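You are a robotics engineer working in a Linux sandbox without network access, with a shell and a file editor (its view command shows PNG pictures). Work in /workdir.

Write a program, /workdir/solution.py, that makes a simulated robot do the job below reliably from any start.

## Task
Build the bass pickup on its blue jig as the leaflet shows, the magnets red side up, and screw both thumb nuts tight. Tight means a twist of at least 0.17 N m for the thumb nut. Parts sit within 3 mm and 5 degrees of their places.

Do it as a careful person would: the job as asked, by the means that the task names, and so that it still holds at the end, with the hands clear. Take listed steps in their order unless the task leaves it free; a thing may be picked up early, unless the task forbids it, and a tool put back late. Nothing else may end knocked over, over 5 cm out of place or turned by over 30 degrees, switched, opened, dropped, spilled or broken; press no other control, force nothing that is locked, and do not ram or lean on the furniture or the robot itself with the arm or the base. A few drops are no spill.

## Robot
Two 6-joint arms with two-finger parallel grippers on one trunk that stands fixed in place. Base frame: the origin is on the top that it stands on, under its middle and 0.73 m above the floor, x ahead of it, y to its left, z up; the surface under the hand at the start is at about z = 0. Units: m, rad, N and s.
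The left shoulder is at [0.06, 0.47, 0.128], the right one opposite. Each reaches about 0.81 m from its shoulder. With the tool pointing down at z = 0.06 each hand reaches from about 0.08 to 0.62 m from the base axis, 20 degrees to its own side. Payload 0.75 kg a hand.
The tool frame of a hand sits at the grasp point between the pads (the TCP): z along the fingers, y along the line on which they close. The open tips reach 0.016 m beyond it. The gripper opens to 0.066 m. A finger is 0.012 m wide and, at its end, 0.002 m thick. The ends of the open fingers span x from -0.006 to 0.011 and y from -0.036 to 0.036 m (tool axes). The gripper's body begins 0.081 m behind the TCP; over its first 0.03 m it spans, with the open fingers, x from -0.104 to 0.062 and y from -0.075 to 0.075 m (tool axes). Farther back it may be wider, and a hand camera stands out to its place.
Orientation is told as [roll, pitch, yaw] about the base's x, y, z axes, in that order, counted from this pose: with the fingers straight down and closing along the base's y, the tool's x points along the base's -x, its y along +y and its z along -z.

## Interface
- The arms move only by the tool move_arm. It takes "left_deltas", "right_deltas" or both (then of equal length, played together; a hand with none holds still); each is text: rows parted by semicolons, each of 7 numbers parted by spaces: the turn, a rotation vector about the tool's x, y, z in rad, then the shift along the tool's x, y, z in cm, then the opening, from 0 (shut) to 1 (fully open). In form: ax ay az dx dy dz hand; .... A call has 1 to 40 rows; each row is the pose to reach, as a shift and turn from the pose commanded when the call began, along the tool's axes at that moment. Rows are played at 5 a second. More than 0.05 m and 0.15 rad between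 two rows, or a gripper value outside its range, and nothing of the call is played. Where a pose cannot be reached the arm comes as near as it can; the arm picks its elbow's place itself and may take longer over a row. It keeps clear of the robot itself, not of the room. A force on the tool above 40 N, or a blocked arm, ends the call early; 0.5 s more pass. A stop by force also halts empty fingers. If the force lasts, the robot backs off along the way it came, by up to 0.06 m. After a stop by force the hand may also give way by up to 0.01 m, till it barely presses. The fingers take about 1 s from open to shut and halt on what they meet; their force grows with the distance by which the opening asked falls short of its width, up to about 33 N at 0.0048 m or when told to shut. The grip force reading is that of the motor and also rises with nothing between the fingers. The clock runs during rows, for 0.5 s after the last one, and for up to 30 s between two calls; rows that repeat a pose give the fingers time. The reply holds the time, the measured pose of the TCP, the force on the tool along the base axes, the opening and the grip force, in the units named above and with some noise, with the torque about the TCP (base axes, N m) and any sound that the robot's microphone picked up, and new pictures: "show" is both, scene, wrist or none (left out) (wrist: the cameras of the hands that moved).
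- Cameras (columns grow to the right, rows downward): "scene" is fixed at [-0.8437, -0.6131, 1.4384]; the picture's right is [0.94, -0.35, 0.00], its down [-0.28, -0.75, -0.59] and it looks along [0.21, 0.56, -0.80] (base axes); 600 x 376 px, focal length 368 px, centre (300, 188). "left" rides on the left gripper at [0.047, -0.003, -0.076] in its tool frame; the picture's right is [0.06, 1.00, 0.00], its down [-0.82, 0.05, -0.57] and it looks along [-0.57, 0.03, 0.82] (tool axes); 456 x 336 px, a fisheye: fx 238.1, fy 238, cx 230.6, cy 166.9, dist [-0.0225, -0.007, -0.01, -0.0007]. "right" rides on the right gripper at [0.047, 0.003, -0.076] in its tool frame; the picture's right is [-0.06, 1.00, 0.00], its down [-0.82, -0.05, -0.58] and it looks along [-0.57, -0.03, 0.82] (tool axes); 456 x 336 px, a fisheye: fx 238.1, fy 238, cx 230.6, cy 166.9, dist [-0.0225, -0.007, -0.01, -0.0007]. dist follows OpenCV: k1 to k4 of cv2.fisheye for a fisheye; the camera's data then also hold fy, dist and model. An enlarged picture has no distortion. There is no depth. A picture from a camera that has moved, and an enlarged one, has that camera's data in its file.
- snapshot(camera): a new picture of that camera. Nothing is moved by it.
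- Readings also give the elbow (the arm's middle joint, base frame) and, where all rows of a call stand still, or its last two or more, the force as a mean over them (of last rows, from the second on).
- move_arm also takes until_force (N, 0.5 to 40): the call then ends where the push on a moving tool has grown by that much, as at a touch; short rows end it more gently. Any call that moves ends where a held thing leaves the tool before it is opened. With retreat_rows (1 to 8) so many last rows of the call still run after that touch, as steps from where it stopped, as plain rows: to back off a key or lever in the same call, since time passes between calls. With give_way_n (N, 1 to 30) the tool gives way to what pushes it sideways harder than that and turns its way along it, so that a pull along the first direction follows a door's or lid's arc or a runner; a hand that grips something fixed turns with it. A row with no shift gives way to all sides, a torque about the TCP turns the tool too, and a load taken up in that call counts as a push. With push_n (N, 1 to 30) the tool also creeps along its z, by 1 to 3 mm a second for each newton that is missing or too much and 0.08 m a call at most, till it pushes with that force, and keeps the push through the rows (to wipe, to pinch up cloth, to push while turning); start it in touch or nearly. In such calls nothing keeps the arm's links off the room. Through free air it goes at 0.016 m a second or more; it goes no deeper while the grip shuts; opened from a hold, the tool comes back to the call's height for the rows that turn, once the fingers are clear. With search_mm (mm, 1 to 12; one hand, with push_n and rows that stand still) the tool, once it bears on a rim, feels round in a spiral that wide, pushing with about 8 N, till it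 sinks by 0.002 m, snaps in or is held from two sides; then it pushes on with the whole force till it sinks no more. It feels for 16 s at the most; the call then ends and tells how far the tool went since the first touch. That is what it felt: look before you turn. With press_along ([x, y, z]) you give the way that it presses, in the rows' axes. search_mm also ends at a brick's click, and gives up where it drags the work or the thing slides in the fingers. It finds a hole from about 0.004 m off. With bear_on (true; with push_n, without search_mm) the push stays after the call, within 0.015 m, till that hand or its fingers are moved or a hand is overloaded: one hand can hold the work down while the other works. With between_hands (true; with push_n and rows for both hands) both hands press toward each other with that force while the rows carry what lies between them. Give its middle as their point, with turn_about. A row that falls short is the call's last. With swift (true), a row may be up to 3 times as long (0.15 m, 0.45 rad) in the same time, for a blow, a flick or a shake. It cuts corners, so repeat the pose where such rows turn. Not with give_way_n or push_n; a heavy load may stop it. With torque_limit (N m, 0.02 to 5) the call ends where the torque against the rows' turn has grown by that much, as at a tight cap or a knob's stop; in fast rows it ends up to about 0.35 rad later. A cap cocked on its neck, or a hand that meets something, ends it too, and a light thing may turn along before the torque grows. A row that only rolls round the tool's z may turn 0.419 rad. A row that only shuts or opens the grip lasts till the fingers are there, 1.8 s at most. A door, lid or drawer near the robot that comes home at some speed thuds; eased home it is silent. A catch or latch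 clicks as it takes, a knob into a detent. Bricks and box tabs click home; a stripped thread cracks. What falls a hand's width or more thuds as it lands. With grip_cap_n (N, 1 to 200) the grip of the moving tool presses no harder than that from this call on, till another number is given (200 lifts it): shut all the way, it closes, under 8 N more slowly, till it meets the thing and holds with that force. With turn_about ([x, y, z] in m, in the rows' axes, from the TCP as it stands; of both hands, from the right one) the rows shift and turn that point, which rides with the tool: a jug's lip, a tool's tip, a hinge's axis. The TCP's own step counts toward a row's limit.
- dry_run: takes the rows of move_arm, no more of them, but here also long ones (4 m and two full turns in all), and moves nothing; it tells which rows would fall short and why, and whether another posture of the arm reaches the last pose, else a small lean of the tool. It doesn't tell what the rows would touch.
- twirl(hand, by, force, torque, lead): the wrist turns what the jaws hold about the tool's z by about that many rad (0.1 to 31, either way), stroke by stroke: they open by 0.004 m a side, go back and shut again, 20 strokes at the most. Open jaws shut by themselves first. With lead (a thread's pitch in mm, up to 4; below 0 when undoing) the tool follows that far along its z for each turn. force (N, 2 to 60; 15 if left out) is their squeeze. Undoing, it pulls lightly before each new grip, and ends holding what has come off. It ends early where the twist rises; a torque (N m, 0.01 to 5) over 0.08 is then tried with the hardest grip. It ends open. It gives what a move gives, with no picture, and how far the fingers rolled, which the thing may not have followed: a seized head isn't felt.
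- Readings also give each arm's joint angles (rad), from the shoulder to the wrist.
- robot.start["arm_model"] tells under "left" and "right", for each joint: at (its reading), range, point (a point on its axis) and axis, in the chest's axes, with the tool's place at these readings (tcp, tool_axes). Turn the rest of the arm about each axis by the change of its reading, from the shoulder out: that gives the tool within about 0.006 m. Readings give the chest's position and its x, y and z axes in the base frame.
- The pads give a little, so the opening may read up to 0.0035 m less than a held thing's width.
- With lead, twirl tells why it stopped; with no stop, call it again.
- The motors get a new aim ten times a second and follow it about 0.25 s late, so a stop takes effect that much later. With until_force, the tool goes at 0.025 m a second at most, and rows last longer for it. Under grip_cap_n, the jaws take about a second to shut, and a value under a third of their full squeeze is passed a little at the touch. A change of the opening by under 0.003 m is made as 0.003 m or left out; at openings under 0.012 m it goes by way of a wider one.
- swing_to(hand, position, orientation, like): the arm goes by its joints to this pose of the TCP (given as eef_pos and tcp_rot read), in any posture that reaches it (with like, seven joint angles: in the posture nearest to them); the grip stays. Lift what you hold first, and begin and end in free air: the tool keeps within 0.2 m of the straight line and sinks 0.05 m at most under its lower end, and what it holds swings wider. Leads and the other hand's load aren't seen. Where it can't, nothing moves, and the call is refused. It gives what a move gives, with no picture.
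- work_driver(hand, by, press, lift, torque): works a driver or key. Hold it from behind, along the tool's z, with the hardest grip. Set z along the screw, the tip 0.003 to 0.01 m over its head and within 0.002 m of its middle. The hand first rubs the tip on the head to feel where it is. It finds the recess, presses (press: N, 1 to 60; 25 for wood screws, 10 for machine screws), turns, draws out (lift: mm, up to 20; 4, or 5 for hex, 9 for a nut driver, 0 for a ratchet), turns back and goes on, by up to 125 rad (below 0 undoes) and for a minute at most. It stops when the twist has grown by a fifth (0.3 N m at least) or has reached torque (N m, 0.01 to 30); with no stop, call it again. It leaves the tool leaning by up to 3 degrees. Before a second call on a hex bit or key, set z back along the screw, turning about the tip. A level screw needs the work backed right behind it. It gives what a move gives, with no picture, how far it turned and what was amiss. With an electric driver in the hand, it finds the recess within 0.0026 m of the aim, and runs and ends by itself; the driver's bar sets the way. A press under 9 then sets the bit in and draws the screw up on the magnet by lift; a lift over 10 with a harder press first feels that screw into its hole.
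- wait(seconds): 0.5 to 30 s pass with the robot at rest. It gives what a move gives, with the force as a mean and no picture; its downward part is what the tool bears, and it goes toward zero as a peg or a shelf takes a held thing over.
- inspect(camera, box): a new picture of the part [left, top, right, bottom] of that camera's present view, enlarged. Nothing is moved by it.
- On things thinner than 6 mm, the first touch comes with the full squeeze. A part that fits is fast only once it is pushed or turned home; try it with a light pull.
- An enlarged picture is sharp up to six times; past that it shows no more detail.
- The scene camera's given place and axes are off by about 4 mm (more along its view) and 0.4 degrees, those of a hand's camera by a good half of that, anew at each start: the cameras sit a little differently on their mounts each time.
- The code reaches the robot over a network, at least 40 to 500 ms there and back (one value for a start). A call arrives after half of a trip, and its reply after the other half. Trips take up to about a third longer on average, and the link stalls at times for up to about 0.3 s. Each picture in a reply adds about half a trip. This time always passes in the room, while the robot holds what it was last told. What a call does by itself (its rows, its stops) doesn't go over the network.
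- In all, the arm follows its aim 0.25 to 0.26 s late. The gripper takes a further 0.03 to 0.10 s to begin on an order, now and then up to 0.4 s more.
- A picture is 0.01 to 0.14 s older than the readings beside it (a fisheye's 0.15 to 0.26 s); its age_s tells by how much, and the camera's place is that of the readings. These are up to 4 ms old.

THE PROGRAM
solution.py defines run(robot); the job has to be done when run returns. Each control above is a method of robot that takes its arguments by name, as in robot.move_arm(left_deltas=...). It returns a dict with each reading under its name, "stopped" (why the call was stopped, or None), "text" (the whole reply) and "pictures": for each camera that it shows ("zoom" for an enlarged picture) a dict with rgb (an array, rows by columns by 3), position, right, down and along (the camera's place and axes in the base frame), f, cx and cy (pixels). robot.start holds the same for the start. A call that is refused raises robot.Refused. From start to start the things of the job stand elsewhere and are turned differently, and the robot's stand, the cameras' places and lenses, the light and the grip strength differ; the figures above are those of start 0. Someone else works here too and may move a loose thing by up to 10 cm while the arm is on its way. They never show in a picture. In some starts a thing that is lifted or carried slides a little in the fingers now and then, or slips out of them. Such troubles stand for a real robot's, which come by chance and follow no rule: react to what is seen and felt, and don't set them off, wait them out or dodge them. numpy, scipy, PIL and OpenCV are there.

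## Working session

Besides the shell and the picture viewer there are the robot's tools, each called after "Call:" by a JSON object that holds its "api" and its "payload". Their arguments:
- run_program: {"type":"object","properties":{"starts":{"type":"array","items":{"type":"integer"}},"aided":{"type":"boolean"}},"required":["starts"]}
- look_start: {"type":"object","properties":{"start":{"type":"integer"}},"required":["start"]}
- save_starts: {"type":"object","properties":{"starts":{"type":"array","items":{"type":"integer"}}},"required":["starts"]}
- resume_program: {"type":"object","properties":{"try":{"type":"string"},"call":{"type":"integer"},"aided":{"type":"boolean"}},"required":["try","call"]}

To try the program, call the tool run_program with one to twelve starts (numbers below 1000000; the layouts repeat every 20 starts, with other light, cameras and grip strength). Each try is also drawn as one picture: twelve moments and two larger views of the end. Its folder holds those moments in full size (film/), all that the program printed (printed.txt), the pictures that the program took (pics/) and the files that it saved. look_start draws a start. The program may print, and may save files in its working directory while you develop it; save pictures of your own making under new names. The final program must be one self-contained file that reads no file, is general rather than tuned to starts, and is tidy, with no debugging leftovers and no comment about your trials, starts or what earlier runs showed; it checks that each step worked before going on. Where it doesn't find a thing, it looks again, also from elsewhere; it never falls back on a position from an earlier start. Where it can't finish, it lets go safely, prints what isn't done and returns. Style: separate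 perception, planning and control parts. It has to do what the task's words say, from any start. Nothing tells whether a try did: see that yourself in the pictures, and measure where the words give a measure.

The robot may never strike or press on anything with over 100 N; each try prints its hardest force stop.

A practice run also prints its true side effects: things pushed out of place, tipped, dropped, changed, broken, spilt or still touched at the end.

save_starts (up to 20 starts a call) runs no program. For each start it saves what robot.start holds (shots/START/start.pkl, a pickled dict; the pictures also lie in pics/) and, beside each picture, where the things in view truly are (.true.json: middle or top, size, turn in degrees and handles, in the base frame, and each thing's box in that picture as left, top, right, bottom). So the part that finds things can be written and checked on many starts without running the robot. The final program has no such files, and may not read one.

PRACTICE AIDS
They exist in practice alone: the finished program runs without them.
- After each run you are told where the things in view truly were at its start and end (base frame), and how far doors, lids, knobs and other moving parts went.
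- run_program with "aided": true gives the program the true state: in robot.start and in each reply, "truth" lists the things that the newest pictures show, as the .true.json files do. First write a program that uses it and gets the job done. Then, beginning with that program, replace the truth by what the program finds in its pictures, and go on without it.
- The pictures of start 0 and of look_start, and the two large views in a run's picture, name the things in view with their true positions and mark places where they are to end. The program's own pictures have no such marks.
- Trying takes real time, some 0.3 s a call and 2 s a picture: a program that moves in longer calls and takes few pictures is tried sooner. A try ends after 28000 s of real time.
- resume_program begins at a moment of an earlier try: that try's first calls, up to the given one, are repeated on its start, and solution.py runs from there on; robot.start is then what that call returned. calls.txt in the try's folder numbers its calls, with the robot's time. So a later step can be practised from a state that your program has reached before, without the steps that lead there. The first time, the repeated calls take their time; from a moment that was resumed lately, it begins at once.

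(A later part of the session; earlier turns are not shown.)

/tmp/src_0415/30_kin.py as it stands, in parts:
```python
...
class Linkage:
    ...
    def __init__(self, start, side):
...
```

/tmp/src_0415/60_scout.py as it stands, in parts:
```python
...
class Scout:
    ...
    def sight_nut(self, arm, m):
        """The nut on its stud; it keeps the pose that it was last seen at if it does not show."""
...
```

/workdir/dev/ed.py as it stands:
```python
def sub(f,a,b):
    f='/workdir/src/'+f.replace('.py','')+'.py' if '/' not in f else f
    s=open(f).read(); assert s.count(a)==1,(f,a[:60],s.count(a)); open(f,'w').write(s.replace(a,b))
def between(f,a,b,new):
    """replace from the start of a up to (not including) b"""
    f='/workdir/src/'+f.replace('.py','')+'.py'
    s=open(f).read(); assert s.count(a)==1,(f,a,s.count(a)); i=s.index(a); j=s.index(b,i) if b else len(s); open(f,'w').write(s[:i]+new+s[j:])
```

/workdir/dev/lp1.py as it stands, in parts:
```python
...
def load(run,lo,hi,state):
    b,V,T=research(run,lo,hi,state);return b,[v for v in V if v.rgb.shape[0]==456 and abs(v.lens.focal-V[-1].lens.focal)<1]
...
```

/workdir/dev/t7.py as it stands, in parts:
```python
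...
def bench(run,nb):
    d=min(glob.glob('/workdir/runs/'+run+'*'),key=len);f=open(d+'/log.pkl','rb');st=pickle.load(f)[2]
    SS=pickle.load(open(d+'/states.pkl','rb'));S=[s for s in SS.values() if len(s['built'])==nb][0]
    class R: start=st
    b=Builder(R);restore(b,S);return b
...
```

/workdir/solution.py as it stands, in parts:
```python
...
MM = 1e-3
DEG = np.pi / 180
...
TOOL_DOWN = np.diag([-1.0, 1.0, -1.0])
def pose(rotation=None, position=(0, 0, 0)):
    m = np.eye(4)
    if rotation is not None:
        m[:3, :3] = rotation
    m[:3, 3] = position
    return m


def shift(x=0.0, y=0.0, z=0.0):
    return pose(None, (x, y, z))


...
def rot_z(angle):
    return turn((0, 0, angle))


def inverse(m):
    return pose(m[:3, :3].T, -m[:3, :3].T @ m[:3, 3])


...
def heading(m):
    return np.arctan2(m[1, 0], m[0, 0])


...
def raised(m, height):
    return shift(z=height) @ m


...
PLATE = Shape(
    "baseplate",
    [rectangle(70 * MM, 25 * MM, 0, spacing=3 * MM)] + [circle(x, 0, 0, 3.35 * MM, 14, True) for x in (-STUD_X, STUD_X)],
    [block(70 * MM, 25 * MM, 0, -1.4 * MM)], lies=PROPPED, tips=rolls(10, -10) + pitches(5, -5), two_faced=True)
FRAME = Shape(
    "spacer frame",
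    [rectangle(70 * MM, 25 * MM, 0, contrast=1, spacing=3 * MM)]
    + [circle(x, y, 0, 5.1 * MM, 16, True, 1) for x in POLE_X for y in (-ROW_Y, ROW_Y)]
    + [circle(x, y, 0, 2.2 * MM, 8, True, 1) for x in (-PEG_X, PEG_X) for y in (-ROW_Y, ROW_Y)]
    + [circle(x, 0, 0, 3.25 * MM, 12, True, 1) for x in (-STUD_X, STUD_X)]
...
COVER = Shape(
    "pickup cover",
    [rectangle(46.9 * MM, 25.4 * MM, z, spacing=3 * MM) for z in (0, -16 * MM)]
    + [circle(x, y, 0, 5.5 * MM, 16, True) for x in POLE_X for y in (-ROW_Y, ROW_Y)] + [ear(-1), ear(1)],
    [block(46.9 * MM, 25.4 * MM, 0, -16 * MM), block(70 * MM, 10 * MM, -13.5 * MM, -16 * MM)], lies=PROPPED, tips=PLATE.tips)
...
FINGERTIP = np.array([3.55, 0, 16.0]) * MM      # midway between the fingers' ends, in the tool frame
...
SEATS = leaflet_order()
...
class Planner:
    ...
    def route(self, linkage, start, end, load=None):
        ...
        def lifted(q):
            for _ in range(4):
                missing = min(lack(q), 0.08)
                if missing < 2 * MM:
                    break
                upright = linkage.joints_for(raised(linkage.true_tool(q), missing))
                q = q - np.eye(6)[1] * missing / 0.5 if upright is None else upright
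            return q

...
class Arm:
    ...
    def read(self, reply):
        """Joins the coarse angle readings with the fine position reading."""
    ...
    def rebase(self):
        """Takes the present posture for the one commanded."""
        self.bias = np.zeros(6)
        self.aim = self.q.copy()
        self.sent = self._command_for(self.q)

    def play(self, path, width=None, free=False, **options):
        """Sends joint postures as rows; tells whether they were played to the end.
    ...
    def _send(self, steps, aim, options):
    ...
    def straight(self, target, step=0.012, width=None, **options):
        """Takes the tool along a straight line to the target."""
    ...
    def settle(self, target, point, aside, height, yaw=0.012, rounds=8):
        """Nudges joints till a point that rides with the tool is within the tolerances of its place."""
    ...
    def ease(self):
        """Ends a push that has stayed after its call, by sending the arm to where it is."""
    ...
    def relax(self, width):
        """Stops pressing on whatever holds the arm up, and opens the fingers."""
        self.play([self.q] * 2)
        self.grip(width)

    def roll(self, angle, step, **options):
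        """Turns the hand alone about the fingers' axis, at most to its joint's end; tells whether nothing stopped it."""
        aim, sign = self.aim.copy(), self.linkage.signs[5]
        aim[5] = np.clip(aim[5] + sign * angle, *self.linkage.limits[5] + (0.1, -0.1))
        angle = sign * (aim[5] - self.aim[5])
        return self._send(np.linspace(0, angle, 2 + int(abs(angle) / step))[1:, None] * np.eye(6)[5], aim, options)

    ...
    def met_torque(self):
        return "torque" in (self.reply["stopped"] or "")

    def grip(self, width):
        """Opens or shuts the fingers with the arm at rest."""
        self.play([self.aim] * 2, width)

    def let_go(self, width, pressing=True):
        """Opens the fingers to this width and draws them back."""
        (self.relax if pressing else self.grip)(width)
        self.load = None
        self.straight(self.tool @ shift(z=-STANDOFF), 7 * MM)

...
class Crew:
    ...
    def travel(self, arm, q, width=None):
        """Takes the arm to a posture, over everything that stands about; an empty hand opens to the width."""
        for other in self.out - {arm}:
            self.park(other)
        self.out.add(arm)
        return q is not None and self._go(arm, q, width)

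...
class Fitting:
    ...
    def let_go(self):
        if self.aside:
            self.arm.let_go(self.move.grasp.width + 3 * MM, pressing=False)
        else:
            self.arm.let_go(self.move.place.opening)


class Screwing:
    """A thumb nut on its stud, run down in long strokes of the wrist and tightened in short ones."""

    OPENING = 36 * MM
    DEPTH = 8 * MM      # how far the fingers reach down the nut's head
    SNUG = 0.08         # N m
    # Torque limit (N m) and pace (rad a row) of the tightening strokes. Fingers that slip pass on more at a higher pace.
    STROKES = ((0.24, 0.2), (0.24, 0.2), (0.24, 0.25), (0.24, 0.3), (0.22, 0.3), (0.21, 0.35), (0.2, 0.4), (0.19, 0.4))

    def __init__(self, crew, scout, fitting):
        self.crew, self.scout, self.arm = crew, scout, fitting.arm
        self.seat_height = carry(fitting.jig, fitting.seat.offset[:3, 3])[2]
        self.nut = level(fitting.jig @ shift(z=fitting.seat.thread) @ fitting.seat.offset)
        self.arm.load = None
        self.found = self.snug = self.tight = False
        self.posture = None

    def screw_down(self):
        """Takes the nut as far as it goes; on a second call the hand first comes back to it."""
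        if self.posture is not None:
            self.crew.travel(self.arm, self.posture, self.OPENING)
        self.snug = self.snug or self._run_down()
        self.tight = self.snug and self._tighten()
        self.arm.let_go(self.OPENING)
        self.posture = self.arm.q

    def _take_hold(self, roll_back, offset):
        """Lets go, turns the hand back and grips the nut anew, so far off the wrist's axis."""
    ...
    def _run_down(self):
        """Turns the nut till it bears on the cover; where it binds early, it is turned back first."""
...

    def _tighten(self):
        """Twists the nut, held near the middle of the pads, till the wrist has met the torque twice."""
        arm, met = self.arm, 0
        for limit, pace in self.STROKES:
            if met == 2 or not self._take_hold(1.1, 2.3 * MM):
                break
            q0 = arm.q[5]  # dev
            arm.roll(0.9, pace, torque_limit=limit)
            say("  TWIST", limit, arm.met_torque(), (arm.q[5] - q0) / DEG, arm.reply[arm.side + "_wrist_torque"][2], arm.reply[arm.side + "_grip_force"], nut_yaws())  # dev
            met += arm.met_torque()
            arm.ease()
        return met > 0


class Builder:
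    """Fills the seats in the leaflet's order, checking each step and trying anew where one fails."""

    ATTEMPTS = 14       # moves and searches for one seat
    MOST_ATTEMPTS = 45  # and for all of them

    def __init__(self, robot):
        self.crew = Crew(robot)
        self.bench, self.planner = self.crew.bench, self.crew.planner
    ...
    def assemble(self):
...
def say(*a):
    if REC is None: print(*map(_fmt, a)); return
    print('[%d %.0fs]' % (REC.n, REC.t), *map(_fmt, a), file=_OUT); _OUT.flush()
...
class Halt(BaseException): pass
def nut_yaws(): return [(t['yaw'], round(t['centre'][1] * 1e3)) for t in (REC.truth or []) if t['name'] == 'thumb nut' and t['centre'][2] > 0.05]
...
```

```bash
cd /workdir/dev; cat > /tmp/e1.py <<'EOF'
from ed import *
between('70_job','    SNUG = 0.08         # N m\n','    def __init__(self, crew, scout, fitting):','''    SNUG, TIGHT, UTMOST = 0.08, 0.18, 0.4   # N m

''')
sub('70_job','''        self.snug = self.snug or self._run_down()
        self.tight = self.snug and self._tighten()
        self.arm.let_go(self.OPENING)
''','''        for _ in range(4):
            if not (self.snug or self._run_down()) or self._tighten():
                break
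        self.arm.let_go(self.OPENING)
''')
between('70_job','    def _tighten(self):','class Builder:','''    def _twist(self, limit):
        """A short stroke with the nut near the middle of the pads; tells whether the wrist met this torque."""
        arm = self.arm
        if not self._take_hold(1.1, 2.3 * MM):
            return False
        q0 = arm.q[5]  # dev
        arm.roll(0.9, 0.4, torque_limit=limit)
        say("  TWIST", limit, arm.met_torque(), (arm.q[5] - q0) / DEG, arm.reply[arm.side + "_wrist_torque"][2], arm.reply[arm.side + "_grip_force"], nut_yaws())  # dev
        met = arm.met_torque()
        arm.ease()
        return met

    def _tighten(self):
        """Twists the nut till the wrist meets the torque asked for; tells whether the nut is down at all.

        A stop on torque lets the wrist swing back, so the last stroke runs on till the fingers slip.
        """
        self._twist(self.UTMOST)
        self.tight = any(self._twist(self.TIGHT) for _ in range(3))
        self.snug = self.tight or self._twist(self.SNUG)
        if self.snug:
            self._twist(self.UTMOST)
        return self.snug


''')
EOF
python3 /tmp/e1.py
python3 - <<'EOF'
import pickle
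for s in (69,61,64):
    e=pickle.load(open(f'/workdir/runs/026_start{s}/log.pkl','rb')); print(s,e[2]['left_eef_pos'],e[2]['right_eef_pos'])
EOF
cat > /workdir/dev/x_nut.py <<'EOF'
def _hold(s, back, depth, offset, across=None, opening=36):
    arm = s.arm
    if across is None:
        s.DEPTH = depth * MM
        return s._take_hold(back, offset * MM)
    # deep grip with the jaws across the jig
    s.DEPTH = 8 * MM
    s._take_hold(back, offset * MM); arm.grip(29 * MM)
    jig = s.crew.bench.jig
    a = (heading(arm.tool) - heading(jig) - across + np.pi / 2) % np.pi - np.pi / 2   # roll(+) lowers the heading
    if not arm.linkage.limits[5][0] + 0.7 < arm.q[5] + arm.linkage.signs[5] * a < arm.linkage.limits[5][1] - 0.7: a -= np.pi * np.sign(a)
    arm.roll(a, 0.35)
    for d in (8, depth):
        target = shift(*s.nut[:3, 3]) @ rot_z(heading(arm.tool) + np.pi) @ pose(TOOL_DOWN) @ shift(-offset * MM, 0, d * MM - FINGERTIP[2])
        if d > 8: arm.straight(target, 5 * MM)
        arm.settle(target, FINGERTIP, 0.9 * MM, 1.1 * MM, 0.2, 3)
    say('  deep', (heading(arm.tool) - heading(jig)) / DEG, (inverse(arm.tool) @ s.nut)[:3, 3] * 1e3)
    arm.grip(0)
def _stroke(s, label, angle=0.9, rows=3, depth=8, offset=2.3, across=None, closing=False, **opt):
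    arm = s.arm
    _hold(s, s.back, depth, offset, across); s.back = angle
    say('X before', label, nut_yaws(), arm.width * 1e3)
    if closing: arm.grip(28 * MM); arm.opening = 0.0
    aim = arm.aim.copy(); aim[5] += arm.linkage.signs[5] * angle; q0 = arm.q[5]
    steps = np.r_[np.linspace(0, angle, rows + 1)[1:], [angle] * (2 if opt.get('swift') else 0)]
    try: arm._send(steps[:, None] * np.eye(6)[5], aim, opt)
    except arm.robot.Refused as e: say('X refused', e)
    tq = arm.reply[arm.side + '_wrist_torque'][2]; met = arm.met_torque()
    arm.read(arm.robot.wait(seconds=0.5))
    say('X   did', label, met, (arm.q[5] - q0) / DEG, tq, arm.reply[arm.side + '_wrist_torque'][2], arm.reply[arm.side + '_grip_force'])
    arm.ease()
    if across is not None:
        arm.relax(29 * MM); arm.straight(raised(arm.tool, (depth - 7) * MM), 5 * MM)
def _twirl(s, **kw):
    arm = s.arm
    _hold(s, s.back, 8, 2.3); s.back = 0.5
    say('X before twirl', kw, nut_yaws())
    r = arm.robot.twirl(hand=arm.side, **kw); arm.read(r); arm.rebase(); arm.opening = arm.width / arm.FULL_WIDTH
    say('X   did twirl', r['stopped'], [(k, v) for k, v in r.items() if 'roll' in k or 'twi' in k])
_production = Screwing.screw_down
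def _experiment(s):
    arm = s.arm; x = np.array(REC.start['left_eef_pos'])
    plan = next((k for k, v in IDS.items() if np.abs(x - v).max() < 4e-4), 'C'); say('X plan', plan)
    if plan == 'D':
        _production(s); say('X end', s.snug, s.tight); _production(s); say('X end', s.snug, s.tight)
        s.crew.travel(arm, s.posture, s.OPENING); s.back = 0.9
        _stroke(s, 'fast', 1.245, 3); _stroke(s, 'deep', 0.55, 2, 18, across=0.27)
    else:
        s.snug = s._run_down(); s.back = 1.5
    if plan == 'A':
        for _ in range(3): _stroke(s, 'p.18', 0.9, 5)
        for _ in range(2): _stroke(s, 'p.41', 1.245, 3)
        _stroke(s, 'swift', 1.2, 2, swift=True)
        _stroke(s, 'closing', 1.6, 4, closing=True)
        _stroke(s, 'd11', depth=11); _stroke(s, 'd4', depth=4.5)
        _stroke(s, 'deep', 0.55, 2, 18, across=0.27)
        _twirl(s, by=1.5, torque=0.3, force=60)
    if plan == 'B':
        arm.play([arm.aim] * 2, grip_cap_n=21)
        for _ in range(3): _stroke(s, 'p.3')
        _stroke(s, 'deep', 0.55, 2, 18, across=0.27)
        _stroke(s, 'p.41', 1.245, 3)
        arm.play([arm.aim] * 2, grip_cap_n=200)
        for lim in (0.14, 0.17, 0.2): _stroke(s, 'lim%.2f' % lim, 0.7, 14, torque_limit=lim)
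        for _ in range(2): _stroke(s, 'full')
    if plan == 'C':
        for _ in range(2): _stroke(s, 'p.3')
        _twirl(s, by=1.5, torque=0.2, force=60)
        for _ in range(2): _stroke(s, 'deep', 0.55, 2, 18, across=0.27)
        _stroke(s, 'closing', 1.6, 4, closing=True)
        _stroke(s, 'd11', depth=11); _stroke(s, 'd4', depth=4.5)
        _stroke(s, 'swift', 1.2, 1, swift=True)
    arm.relax(s.OPENING); s.scout.sight_nut(arm, s.nut); say('X final', nut_yaws())
    raise Halt('done')
def BODY(b):
    SEATS[:] = [q for q in SEATS if q.shape in (PLATE, FRAME, COVER)] + [SEATS[-2]]
    Screwing.screw_down = _experiment
    b.assemble()
EOF
python3 - <<'EOF'
import pickle
ids={k:list(pickle.load(open(f'/workdir/runs/026_start{s}/log.pkl','rb'))[2]['left_eef_pos']) for k,s in (('A',69),('B',61),('D',64))}
open('/workdir/dev/x_nut.py','a').write('IDS = %r\n'%ids)
EOF
cd /workdir; grep -n "def heading" -A4 src/*.py; grep -n "self.signs" src/30_kin.py; sed -n 205,215p src/60_scout.py; python3 build.py limit=2000 dev/x_nut.py; python3 -c "import solution"; tail -2 solution.py
```

```text
69 [0.2783, 0.0772, 0.2807] [0.3103, -0.1694, 0.2887]
61 [0.3323, 0.1195, 0.2315] [0.2726, -0.0942, 0.2808]
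64 [0.3181, 0.1537, 0.2324] [0.3311, -0.1196, 0.2319]
src/00_head.py:85:def heading(m):
src/00_head.py-86-    return np.arctan2(m[1, 0], m[0, 0])
src/00_head.py-87-
src/00_head.py-88-
src/00_head.py-89-def tilt(m):
30:        self.signs = np.sign([self.axes[0] @ UP, 1, 1, self.axes[3] @ (wrist - elbow), 1, self.axes[5] @ self.tool[:3, 2]])
31:        self.origin = self.zero - self.signs * self._angles(self.tool)
66:        q = wrap(self.origin + self.signs * self._angles(target))
        if found.shape is PLATE and found.score > 0.6: say("  as frame", found.middle * 1e3, fit(views, FRAME, found.pose, CLOSE, 0.6 * MM).score)  # dev
        return 0.3 * wooden + 0.6 * holed + 0.15 * self.bench.floats(found, listed_as)

    def _missing(self, shape):
        """How many parts of a shape are neither built in nor surely found."""
        return (sum(seat.shape is shape and seat not in self.bench.built for seat in SEATS)
                - sum(self.trust(part) > self.SURE for part in self._listed(shape)))

    def _listed(self, shape):
        return [part for part in self.bench.loose if part.shape is shape]

    b.assemble()
IDS = {'A': [0.2783, 0.0772, 0.2807], 'B': [0.3323, 0.1195, 0.2315], 'D': [0.3181, 0.1537, 0.2324]}
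Traceback (most recent call last):
  File "/tmp/e1.py", line 1, in <module>
    from ed import *
ModuleNotFoundError: No module named 'ed'
```

```bash
cd /workdir/dev; python3 - < /tmp/e1.py; cd /workdir; python3 build.py limit=2000 dev/x_nut.py; python3 -c "import solution" && sed -n 125,215p src/70_job.py
```

```text
class Screwing:
    """A thumb nut on its stud, run down in long strokes of the wrist and tightened in short ones."""

    OPENING = 36 * MM
    DEPTH = 8 * MM      # how far the fingers reach down the nut's head
    SNUG, TIGHT, UTMOST = 0.08, 0.18, 0.4   # N m

    def __init__(self, crew, scout, fitting):
        self.crew, self.scout, self.arm = crew, scout, fitting.arm
        self.seat_height = carry(fitting.jig, fitting.seat.offset[:3, 3])[2]
        self.nut = level(fitting.jig @ shift(z=fitting.seat.thread) @ fitting.seat.offset)
        self.arm.load = None
        self.found = self.snug = self.tight = False
        self.posture = None

    def screw_down(self):
        """Takes the nut as far as it goes; on a second call the hand first comes back to it."""
        if self.posture is not None:
            self.crew.travel(self.arm, self.posture, self.OPENING)
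        for _ in range(4):
            if not (self.snug or self._run_down()) or self._tighten():
                break
        self.arm.let_go(self.OPENING)
        self.posture = self.arm.q

    def _take_hold(self, roll_back, offset):
        """Lets go, turns the hand back and grips the nut anew, so far off the wrist's axis."""
        arm = self.arm
        (arm.let_go if arm.tool[2, 2] > -np.cos(7 * DEG) else arm.relax)(self.OPENING)
        arm.roll(-roll_back, 0.4)
        for _ in range(3):
            self.nut = self.scout.sight_nut(arm, self.nut)
            target = (shift(*self.nut[:3, 3]) @ rot_z(heading(arm.tool) + np.pi) @ pose(TOOL_DOWN)
                      @ shift(-offset, 0, self.DEPTH - FINGERTIP[2]))
            if gap(arm.tool, target) > 10 * MM:
                arm.straight(raised(target, self.DEPTH + 5 * MM), 7 * MM, free=True)
                arm.straight(target, 5 * MM, free=True)
                continue
            arm.settle(target, FINGERTIP, 0.9 * MM, 1.1 * MM, 0.2, 4)
            arm.grip(0)
            self.found = arm.holds(TWIRLING_GRASP.width)
            if self.found:
                break
            arm.grip(self.OPENING)
        return self.found

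    def _run_down(self):
        """Turns the nut till it bears on the cover; where it binds early, it is turned back first."""
        arm = self.arm
        for _ in range(14):
            if not self._take_hold(2 * np.pi, 0.4 * MM):
                return False
            if not arm.roll(2 * np.pi, 0.35, torque_limit=self.SNUG):
                stopped_by_torque = arm.met_torque()
                arm.ease()
                if stopped_by_torque and self.nut[2, 3] - self.seat_height < 3 * MM:
                    return True
                arm.roll(-np.pi, 0.35)
        return False

    def _twist(self, limit):
        """A short stroke with the nut near the middle of the pads; tells whether the wrist met this torque."""
        arm = self.arm
        if not self._take_hold(1.1, 2.3 * MM):
            return False
        q0 = arm.q[5]  # dev
        arm.roll(0.9, 0.4, torque_limit=limit)
        say("  TWIST", limit, arm.met_torque(), (arm.q[5] - q0) / DEG, arm.reply[arm.side + "_wrist_torque"][2], arm.reply[arm.side + "_grip_force"], nut_yaws())  # dev
        met = arm.met_torque()
        arm.ease()
        return met

    def _tighten(self):
        """Twists the nut till the wrist meets the torque asked for; tells whether the nut is down at all.

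        A stop on torque lets the wrist swing back, so the last stroke runs on till the fingers slip.
        """
        self._twist(self.UTMOST)
        self.tight = any(self._twist(self.TIGHT) for _ in range(3))
        self.snug = self.tight or self._twist(self.SNUG)
        if self.snug:
            self._twist(self.UTMOST)
        return self.snug


class Builder:
    """Fills the seats in the leaflet's order, checking each step and trying anew where one fails."""

    ATTEMPTS = 14       # moves and searches for one seat
    MOST_ATTEMPTS = 45  # and for all of them
```

Call:
{"api": "run_program", "payload": {"starts": [69,61,64,16], "aided": true}}

```text
start 69: the program ran to its end; ended at 768 s after 427 calls; force stops 0; side effects: none; picture: runs/027_start69/film.png
truly, at the start (base frame, m): baseplate middle [0.23, 0.24, 0.021], turned -90.0 degrees; spacer frame middle [0.315, 0.24, 0.024], turned -90.0 degrees; bar magnet middle [0.388, 0.275, 0.023], turned -90.0 degrees; bar magnet middle [0.388, 0.205, 0.023], turned -90.0 degrees; wound coil middle [0.184, -0.155, 0.02], turned -4.0 degrees; wound coil middle [0.274, -0.17, 0.025], turned -90.0 degrees; pole piece middle [0.441, -0.141, 0.025], turned -51.0 degrees; pole piece middle [0.405, -0.305, 0.025], turned 158.0 degrees; pole piece middle [0.233, -0.196, 0.025], turned -158.0 degrees; pole piece middle [0.33, -0.289, 0.025], turned -115.0 degrees; pole piece middle [0.302, -0.08, 0.025], turned -13.0 degrees; pole piece middle [0.482, 0.144, 0.025], turned 139.0 degrees; pole piece middle [0.49, -0.159, 0.025], turned -179.0 degrees; pole piece middle [0.444, 0.091, 0.025], turned -169.0 degrees; pickup cover middle [0.446, -0.014, 0.02], turned -77.0 degrees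; thumb nut middle [0.248, -0.037, 0.025], turned -4.0 degrees
truly, at the end (base frame, m): baseplate middle [0.32, 0.036, 0.041], turned 90.0 degrees; spacer frame middle [0.32, 0.036, 0.046], turned -90.0 degrees; bar magnet middle [0.388, 0.275, 0.023], turned -90.0 degrees; bar magnet middle [0.388, 0.205, 0.023], turned -90.0 degrees; wound coil middle [0.184, -0.155, 0.02], turned -4.0 degrees; wound coil middle [0.274, -0.17, 0.025], turned -90.0 degrees; pole piece middle [0.405, -0.305, 0.025], turned 158.0 degrees; pole piece middle [0.233, -0.196, 0.025], turned -158.0 degrees; pole piece middle [0.33, -0.289, 0.025], turned -115.0 degrees; pole piece middle [0.302, -0.08, 0.025], turned -13.0 degrees; pole piece middle [0.482, 0.144, 0.025], turned 139.0 degrees; pole piece middle [0.444, 0.091, 0.025], turned -169.0 degrees; pickup cover middle [0.32, 0.034, 0.059], turned -90.0 degrees; thumb nut middle [0.248, -0.037, 0.025], turned -4.0 degrees; thumb nut middle [0.32, 0.095, 0.066], turned 62.0 degrees; pickup jig middle [0.32, 0.035, 0.04], turned -90.0 degrees
eturn self._screw_on(fitting) if seat.thread else self._leave_in(fitting)
           ~~~~~~~~~~~~~~^^^^^^^^^
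  File "solution.py", line 2471, in _screw_on
    screwing.screw_down()
    ~~~~~~~~~~~~~~~~~~~^^
  File "solution.py", line 2660, in _experiment
    raise Halt('done')
<run_path>.Halt: done

start 61: the program ran to its end; ended at 684 s after 403 calls; force stops 0; side effects: none; picture: runs/027_start61/film.png
truly, at the start (base frame, m): baseplate middle [0.23, 0.24, 0.021], turned -90.0 degrees; spacer frame middle [0.315, 0.24, 0.024], turned -90.0 degrees; bar magnet middle [0.388, 0.275, 0.023], turned -90.0 degrees; bar magnet middle [0.388, 0.205, 0.023], turned -90.0 degrees; wound coil middle [0.172, -0.109, 0.017], turned 161.0 degrees; wound coil middle [0.274, -0.17, 0.025], turned -90.0 degrees; pole piece middle [0.384, 0.105, 0.025], turned -54.0 degrees; pole piece middle [0.16, -0.163, 0.013], turned -49.0 degrees; pole piece middle [0.275, -0.247, 0.025], turned 171.0 degrees; pole piece middle [0.157, -0.238, 0.005], turned 88.0 degrees; pole piece middle [0.398, -0.28, 0.025], turned -69.0 degrees; pole piece middle [0.422, 0.108, 0.025], turned 178.0 degrees; pole piece middle [0.467, -0.307, 0.025], turned 66.0 degrees; pole piece middle [0.305, -0.165, 0.025], turned -85.0 degrees; pickup cover middle [0.443, -0.017, 0.02], turned 75.0 degrees; thumb nut middle [0.136, -0.02, 0.013], turned -67.0 degrees
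truly, at the end (base frame, m): baseplate middle [0.32, 0.035, 0.041], turned -90.0 degrees; spacer frame middle [0.32, 0.035, 0.046], turned 90.0 degrees; bar magnet middle [0.388, 0.275, 0.023], turned -90.0 degrees; bar magnet middle [0.388, 0.205, 0.023], turned -90.0 degrees; wound coil middle [0.172, -0.109, 0.017], turned 161.0 degrees; wound coil middle [0.274, -0.17, 0.025], turned -90.0 degrees; pole piece middle [0.384, 0.105, 0.025], turned -54.0 degrees; pole piece middle [0.16, -0.163, 0.013], turned -49.0 degrees; pole piece middle [0.275, -0.247, 0.025], turned 171.0 degrees; pole piece middle [0.157, -0.238, 0.005], turned 88.0 degrees; pole piece middle [0.398, -0.28, 0.025], turned -69.0 degrees; pole piece middle [0.422, 0.108, 0.025], turned 178.0 degrees; pole piece middle [0.467, -0.307, 0.025], turned 66.0 degrees; pole piece middle [0.305, -0.165, 0.025], turned -85.0 degrees; pickup cover middle [0.32, 0.034, 0.059], turned 90.0 degrees; thumb nut middle [0.32, 0.095, 0.066], turned -92.0 degrees
eturn self._screw_on(fitting) if seat.thread else self._leave_in(fitting)
           ~~~~~~~~~~~~~~^^^^^^^^^
  File "solution.py", line 2471, in _screw_on
    screwing.screw_down()
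    ~~~~~~~~~~~~~~~~~~~^^
  File "solution.py", line 2660, in _experiment
    raise Halt('done')
<run_path>.Halt: done

start 64: the program ran to its end; ended at 713 s after 371 calls; force stops 0; side effects: none; picture: runs/027_start64/film.png
truly, at the start (base frame, m): baseplate middle [0.23, 0.24, 0.021], turned -90.0 degrees; spacer frame middle [0.315, 0.24, 0.024], turned -90.0 degrees; bar magnet middle [0.388, 0.275, 0.023], turned -90.0 degrees; bar magnet middle [0.388, 0.205, 0.023], turned -90.0 degrees; wound coil middle [0.169, -0.118, 0.017], turned -31.0 degrees; wound coil middle [0.304, -0.091, 0.022], turned 25.0 degrees; pole piece middle [0.183, -0.178, 0.025], turned 173.0 degrees; pole piece middle [0.48, -0.079, 0.025], turned -21.0 degrees; pole piece middle [0.207, -0.27, 0.025], turned 167.0 degrees; pole piece middle [0.262, -0.253, 0.025], turned 4.0 degrees; pole piece middle [0.446, 0.224, 0.025], turned 148.0 degrees; pole piece middle [0.43, -0.076, 0.025], turned 50.0 degrees; pole piece middle [0.235, -0.152, 0.025], turned -21.0 degrees; pickup cover middle [0.428, 0.035, 0.02], turned -90.0 degrees; thumb nut middle [0.245, -0.008, 0.025], turned -168.0 degrees; thumb nut middle [0.143, 0.002, 0.013], turned -21.0 degrees
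truly, at the end (base frame, m): baseplate middle [0.32, 0.035, 0.041], turned -90.0 degrees; spacer frame middle [0.32, 0.036, 0.046], turned 90.0 degrees; bar magnet middle [0.388, 0.275, 0.023], turned -90.0 degrees; bar magnet middle [0.388, 0.205, 0.023], turned -90.0 degrees; wound coil middle [0.169, -0.118, 0.017], turned -31.0 degrees; wound coil middle [0.304, -0.091, 0.022], turned 25.0 degrees; pole piece middle [0.183, -0.178, 0.025], turned 173.0 degrees; pole piece middle [0.207, -0.27, 0.025], turned 167.0 degrees; pole piece middle [0.262, -0.253, 0.025], turned 4.0 degrees; pole piece middle [0.446, 0.224, 0.025], turned 148.0 degrees; pole piece middle [0.476, -0.276, 0.025], turned -10.0 degrees; pole piece middle [0.235, -0.152, 0.025], turned -21.0 degrees; pickup cover middle [0.32, 0.034, 0.059], turned -90.0 degrees; thumb nut middle [0.245, -0.008, 0.025], turned -168.0 degrees; thumb nut middle [0.32, 0.095, 0.066], turned -164.0 degrees; pickup jig middle [0.32, 0.035, 0.04], turned -90.0 degrees
eturn self._screw_on(fitting) if seat.thread else self._leave_in(fitting)
           ~~~~~~~~~~~~~~^^^^^^^^^
  File "solution.py", line 2471, in _screw_on
    screwing.screw_down()
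    ~~~~~~~~~~~~~~~~~~~^^
  File "solution.py", line 2660, in _experiment
    raise Halt('done')
<run_path>.Halt: done

start 16: the program ran to its end; ended at 621 s after 361 calls; force stops 0; side effects: none; picture: runs/027_start16/film.png
truly, at the start (base frame, m): baseplate middle [0.23, 0.24, 0.021], turned -90.0 degrees; spacer frame middle [0.315, 0.24, 0.024], turned -90.0 degrees; bar magnet middle [0.388, 0.275, 0.023], turned -90.0 degrees; bar magnet middle [0.388, 0.205, 0.023], turned -90.0 degrees; wound coil middle [0.288, -0.181, 0.024], turned -77.0 degrees; wound coil middle [0.141, -0.136, 0.009], turned -99.0 degrees; pole piece middle [0.44, 0.171, 0.025], turned 12.0 degrees; pole piece middle [0.436, -0.086, 0.025], turned -78.0 degrees; pole piece middle [0.238, -0.249, 0.025], turned 131.0 degrees; pole piece middle [0.278, -0.272, 0.025], turned 112.0 degrees; pole piece middle [0.382, 0.141, 0.025], turned -151.0 degrees; pole piece middle [0.467, 0.134, 0.025], turned 11.0 degrees; pole piece middle [0.36, -0.313, 0.025], turned -47.0 degrees; pole piece middle [0.404, -0.277, 0.025], turned -126.0 degrees; pickup cover middle [0.443, 0.022, 0.02], turned 76.0 degrees; thumb nut middle [0.156, 0.126, 0.013], turned -61.0 degrees
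truly, at the end (base frame, m): baseplate middle [0.32, 0.035, 0.041], turned -90.0 degrees; spacer frame middle [0.32, 0.036, 0.046], turned 90.0 degrees; bar magnet middle [0.388, 0.275, 0.023], turned -90.0 degrees; bar magnet middle [0.388, 0.205, 0.023], turned -90.0 degrees; wound coil middle [0.288, -0.181, 0.024], turned -77.0 degrees; wound coil middle [0.141, -0.136, 0.009], turned -99.0 degrees; pole piece middle [0.44, 0.171, 0.025], turned 12.0 degrees; pole piece middle [0.436, -0.086, 0.025], turned -78.0 degrees; pole piece middle [0.238, -0.249, 0.025], turned 131.0 degrees; pole piece middle [0.278, -0.272, 0.025], turned 112.0 degrees; pole piece middle [0.382, 0.141, 0.025], turned -151.0 degrees; pole piece middle [0.467, 0.134, 0.025], turned 11.0 degrees; pole piece middle [0.36, -0.313, 0.025], turned -47.0 degrees; pole piece middle [0.404, -0.277, 0.025], turned -126.0 degrees; pickup cover middle [0.32, 0.034, 0.059], turned 90.0 degrees; thumb nut middle [0.32, 0.095, 0.066], turned 166.0 degrees
eturn self._screw_on(fitting) if seat.thread else self._leave_in(fitting)
           ~~~~~~~~~~~~~~^^^^^^^^^
  File "solution.py", line 2471, in _screw_on
    screwing.screw_down()
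    ~~~~~~~~~~~~~~~~~~~^^
  File "solution.py", line 2660, in _experiment
    raise Halt('done')
<run_path>.Halt: done
```

```bash
cd /workdir; for s in 69 16 61 64; do echo "== $s"; grep -h " X \|TWIST\|deep\|STOP" runs/027_start$s/dev.txt | awk '/X plan/{p=1} p' | cut -c1-170; done
```

```text
== 69
[235 484s] X plan A
[259 532s]    STOP row 15 (left hand): the torque grew by the amount asked ()
[299 609s]    STOP row 6 (left hand): the torque grew by the amount asked ()
[308 620s] X before p.18 () 22.80
[310 622s] X   did p.18 False -50.96 0.19 0.06 21.30
[317 630s] X before p.18 () 22.80
[319 633s] X   did p.18 False -51.50 0.07 -0.01 20.70
[329 645s] X before p.18 () 22.80
[331 648s] X   did p.18 False -51.27 0.11 0.00 21.30
[338 656s] X before p.41 () 22.80
[340 659s] X   did p.41 False -71.05 0.21 0.13 21.00
[348 668s] X before p.41 () 22.80
[350 671s] X   did p.41 False -71.30 -0.08 0.04 20.60
[352 672s]    STOP row 2 (left hand): the held thing left the tool ()
[360 683s] X before swift () 22.80
[360 683s] X refused row 1 steps farther than a row can; nothing moved
[361 684s] X   did swift False -0.00 0.03 0.02 21.20
[368 692s] X before closing () 23.20
[371 696s] X   did closing False -91.32 0.12 0.05 20.80
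[381 708s] X before d11 () 23.20
[383 710s] X   did d11 False -51.67 0.06 -0.03 21.50
[392 721s] X before d4 () 23.20
[394 723s] X   did d4 False -51.34 0.07 0.03 20.90
[408 741s]   deep 21.69 [2.5 -0.1 -3.1]
[409 742s] X before deep () 21.70
[411 744s] X   did deep False -31.26 0.11 0.06 20.70
[422 758s] X before twirl {'by': 1.5, 'torque': 0.3, 'force': 60} ()
[423 765s] X   did twirl None ((fingers rolled 1.50))
[426 768s] X final ()
== 16
[183 363s] X plan C
[239 470s]    STOP row 14 (left hand): the torque grew by the amount asked ()
[246 478s] X before p.3 ((-160.00 95)) 23.10
[248 481s] X   did p.3 False -50.88 0.18 0.07 21.50
[255 488s] X before p.3 ((-177.00 95)) 22.80
[257 491s] X   did p.3 False -51.51 0.12 0.04 21.00
[265 499s] X before twirl {'by': 1.5, 'torque': 0.2, 'force': 60} ((173.00 95))
[266 508s] X   did twirl None ((fingers rolled 1.50))
[282 528s]   deep 191.01 [1.8 0.1 -2.2]
[283 530s] X before deep ((170.00 95)) 22.40
[285 532s] X   did deep False -31.47 0.10 -0.03 21.40
[302 552s]   deep 198.09 [1.2 0.3 -3.2]
[303 554s] X before deep ((170.00 95)) 21.10
[305 556s] X   did deep False -31.31 0.13 0.06 20.90
[318 572s] X before closing ((169.00 95)) 22.80
[321 576s] X   did closing False -91.16 0.22 0.05 20.90
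[331 588s] X before d11 ((167.00 95)) 22.80
[333 590s] X   did d11 False -51.31 0.15 0.07 20.90
[343 602s] X before d4 ((166.00 95)) 22.80
[345 604s] X   did d4 False -51.37 0.17 0.06 20.90
[355 616s] X before swift ((165.00 95)) 22.80
[355 616s] X refused row 1 steps farther than a row can; nothing moved
[356 618s] X   did swift False -0.00 -0.01 0.02 20.60
[360 621s] X final ((166.00 95))
== 61
[239 462s] X plan B
[290 559s]    STOP row 12 (left hand): the torque grew by the amount asked ()
[301 572s] X before p.3 ((-49.00 95)) 22.80
[303 574s] X   did p.3 False -51.36 0.10 0.04 20.70
[310 582s] X before p.3 ((-71.00 95)) 23.10
[312 584s] X   did p.3 False -51.21 0.21 0.14 19.00
[319 592s] X before p.3 ((-82.00 95)) 22.80
[321 594s] X   did p.3 False -51.19 0.18 0.09 18.40
[335 611s]   deep 198.06 [2.8 -0.1 -1.9]
[336 612s] X before deep ((-84.00 95)) 22.80
[338 614s] X   did deep False -30.91 0.14 0.10 18.70
[348 626s] X before p.41 ((-82.00 95)) 22.80
[350 629s] X   did p.41 False -71.12 0.16 0.06 18.70
[358 637s] X before lim0.14 ((-84.00 95)) 22.50
[359 638s]    STOP row 3 (left hand): the torque grew by the amount asked ()
[360 639s] X   did lim0.14 True -1.12 -0.09 0.03 32.90
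[367 646s] X before lim0.17 ((-85.00 95)) 22.80
[368 647s]    STOP row 3 (left hand): the torque grew by the amount asked ()
[369 648s] X   did lim0.17 True -2.63 -0.17 -0.05 33.40
[378 658s] X before lim0.20 ((-85.00 95)) 22.80
[379 660s]    STOP row 5 (left hand): the torque grew by the amount asked ()
[380 661s] X   did lim0.20 True -11.86 -0.08 0.01 33.30
[388 670s] X before full ((-86.00 95)) 22.50
[390 672s] X   did full False -51.15 0.15 0.05 32.90
[397 679s] X before full ((-89.00 95)) 22.50
[399 681s] X   did full False -51.03 0.23 0.03 32.90
[403 684s] X final ((-92.00 95))
== 64
[199 440s] X plan D
[252 554s]    STOP row 12 (left hand): the torque grew by the amount asked ()
[261 565s]   TWIST 0.40 False -50.64 0.19 25.40 ((-145.00 95))
[272 580s]   TWIST 0.18 False -50.89 0.12 26.20 ((-155.00 95))
[280 590s]    STOP row 3 (left hand): the torque grew by the amount asked ()
[280 590s]   TWIST 0.18 True -45.22 -0.05 26.50 ((-160.00 95))
[288 600s]   TWIST 0.40 False -50.69 0.17 26.00 ((-163.00 95))
[292 606s] X end True True
[302 619s]   TWIST 0.40 False -50.98 0.13 25.80 ((-162.00 95))
[313 634s]   TWIST 0.18 False -51.04 0.11 26.10 ((-162.00 95))
[324 649s]    STOP row 3 (left hand): the torque grew by the amount asked ()
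[324 649s]   TWIST 0.18 True -8.97 -0.10 26.20 ((-163.00 95))
[333 660s]   TWIST 0.40 False -50.88 -0.10 25.50 ((-164.00 95))
[337 666s] X end True True
[347 680s] X before fast ((-163.00 95)) 22.60
[349 682s] X   did fast False -70.90 0.18 0.05 26.10
[361 701s]   deep 195.88 [2.5 0.5 -1.9]
[362 702s] X before deep ((-165.00 95)) 22.90
[364 704s] X   did deep False -31.07 0.10 -0.04 25.90
[371 712s] X final ((-164.00 95))
```

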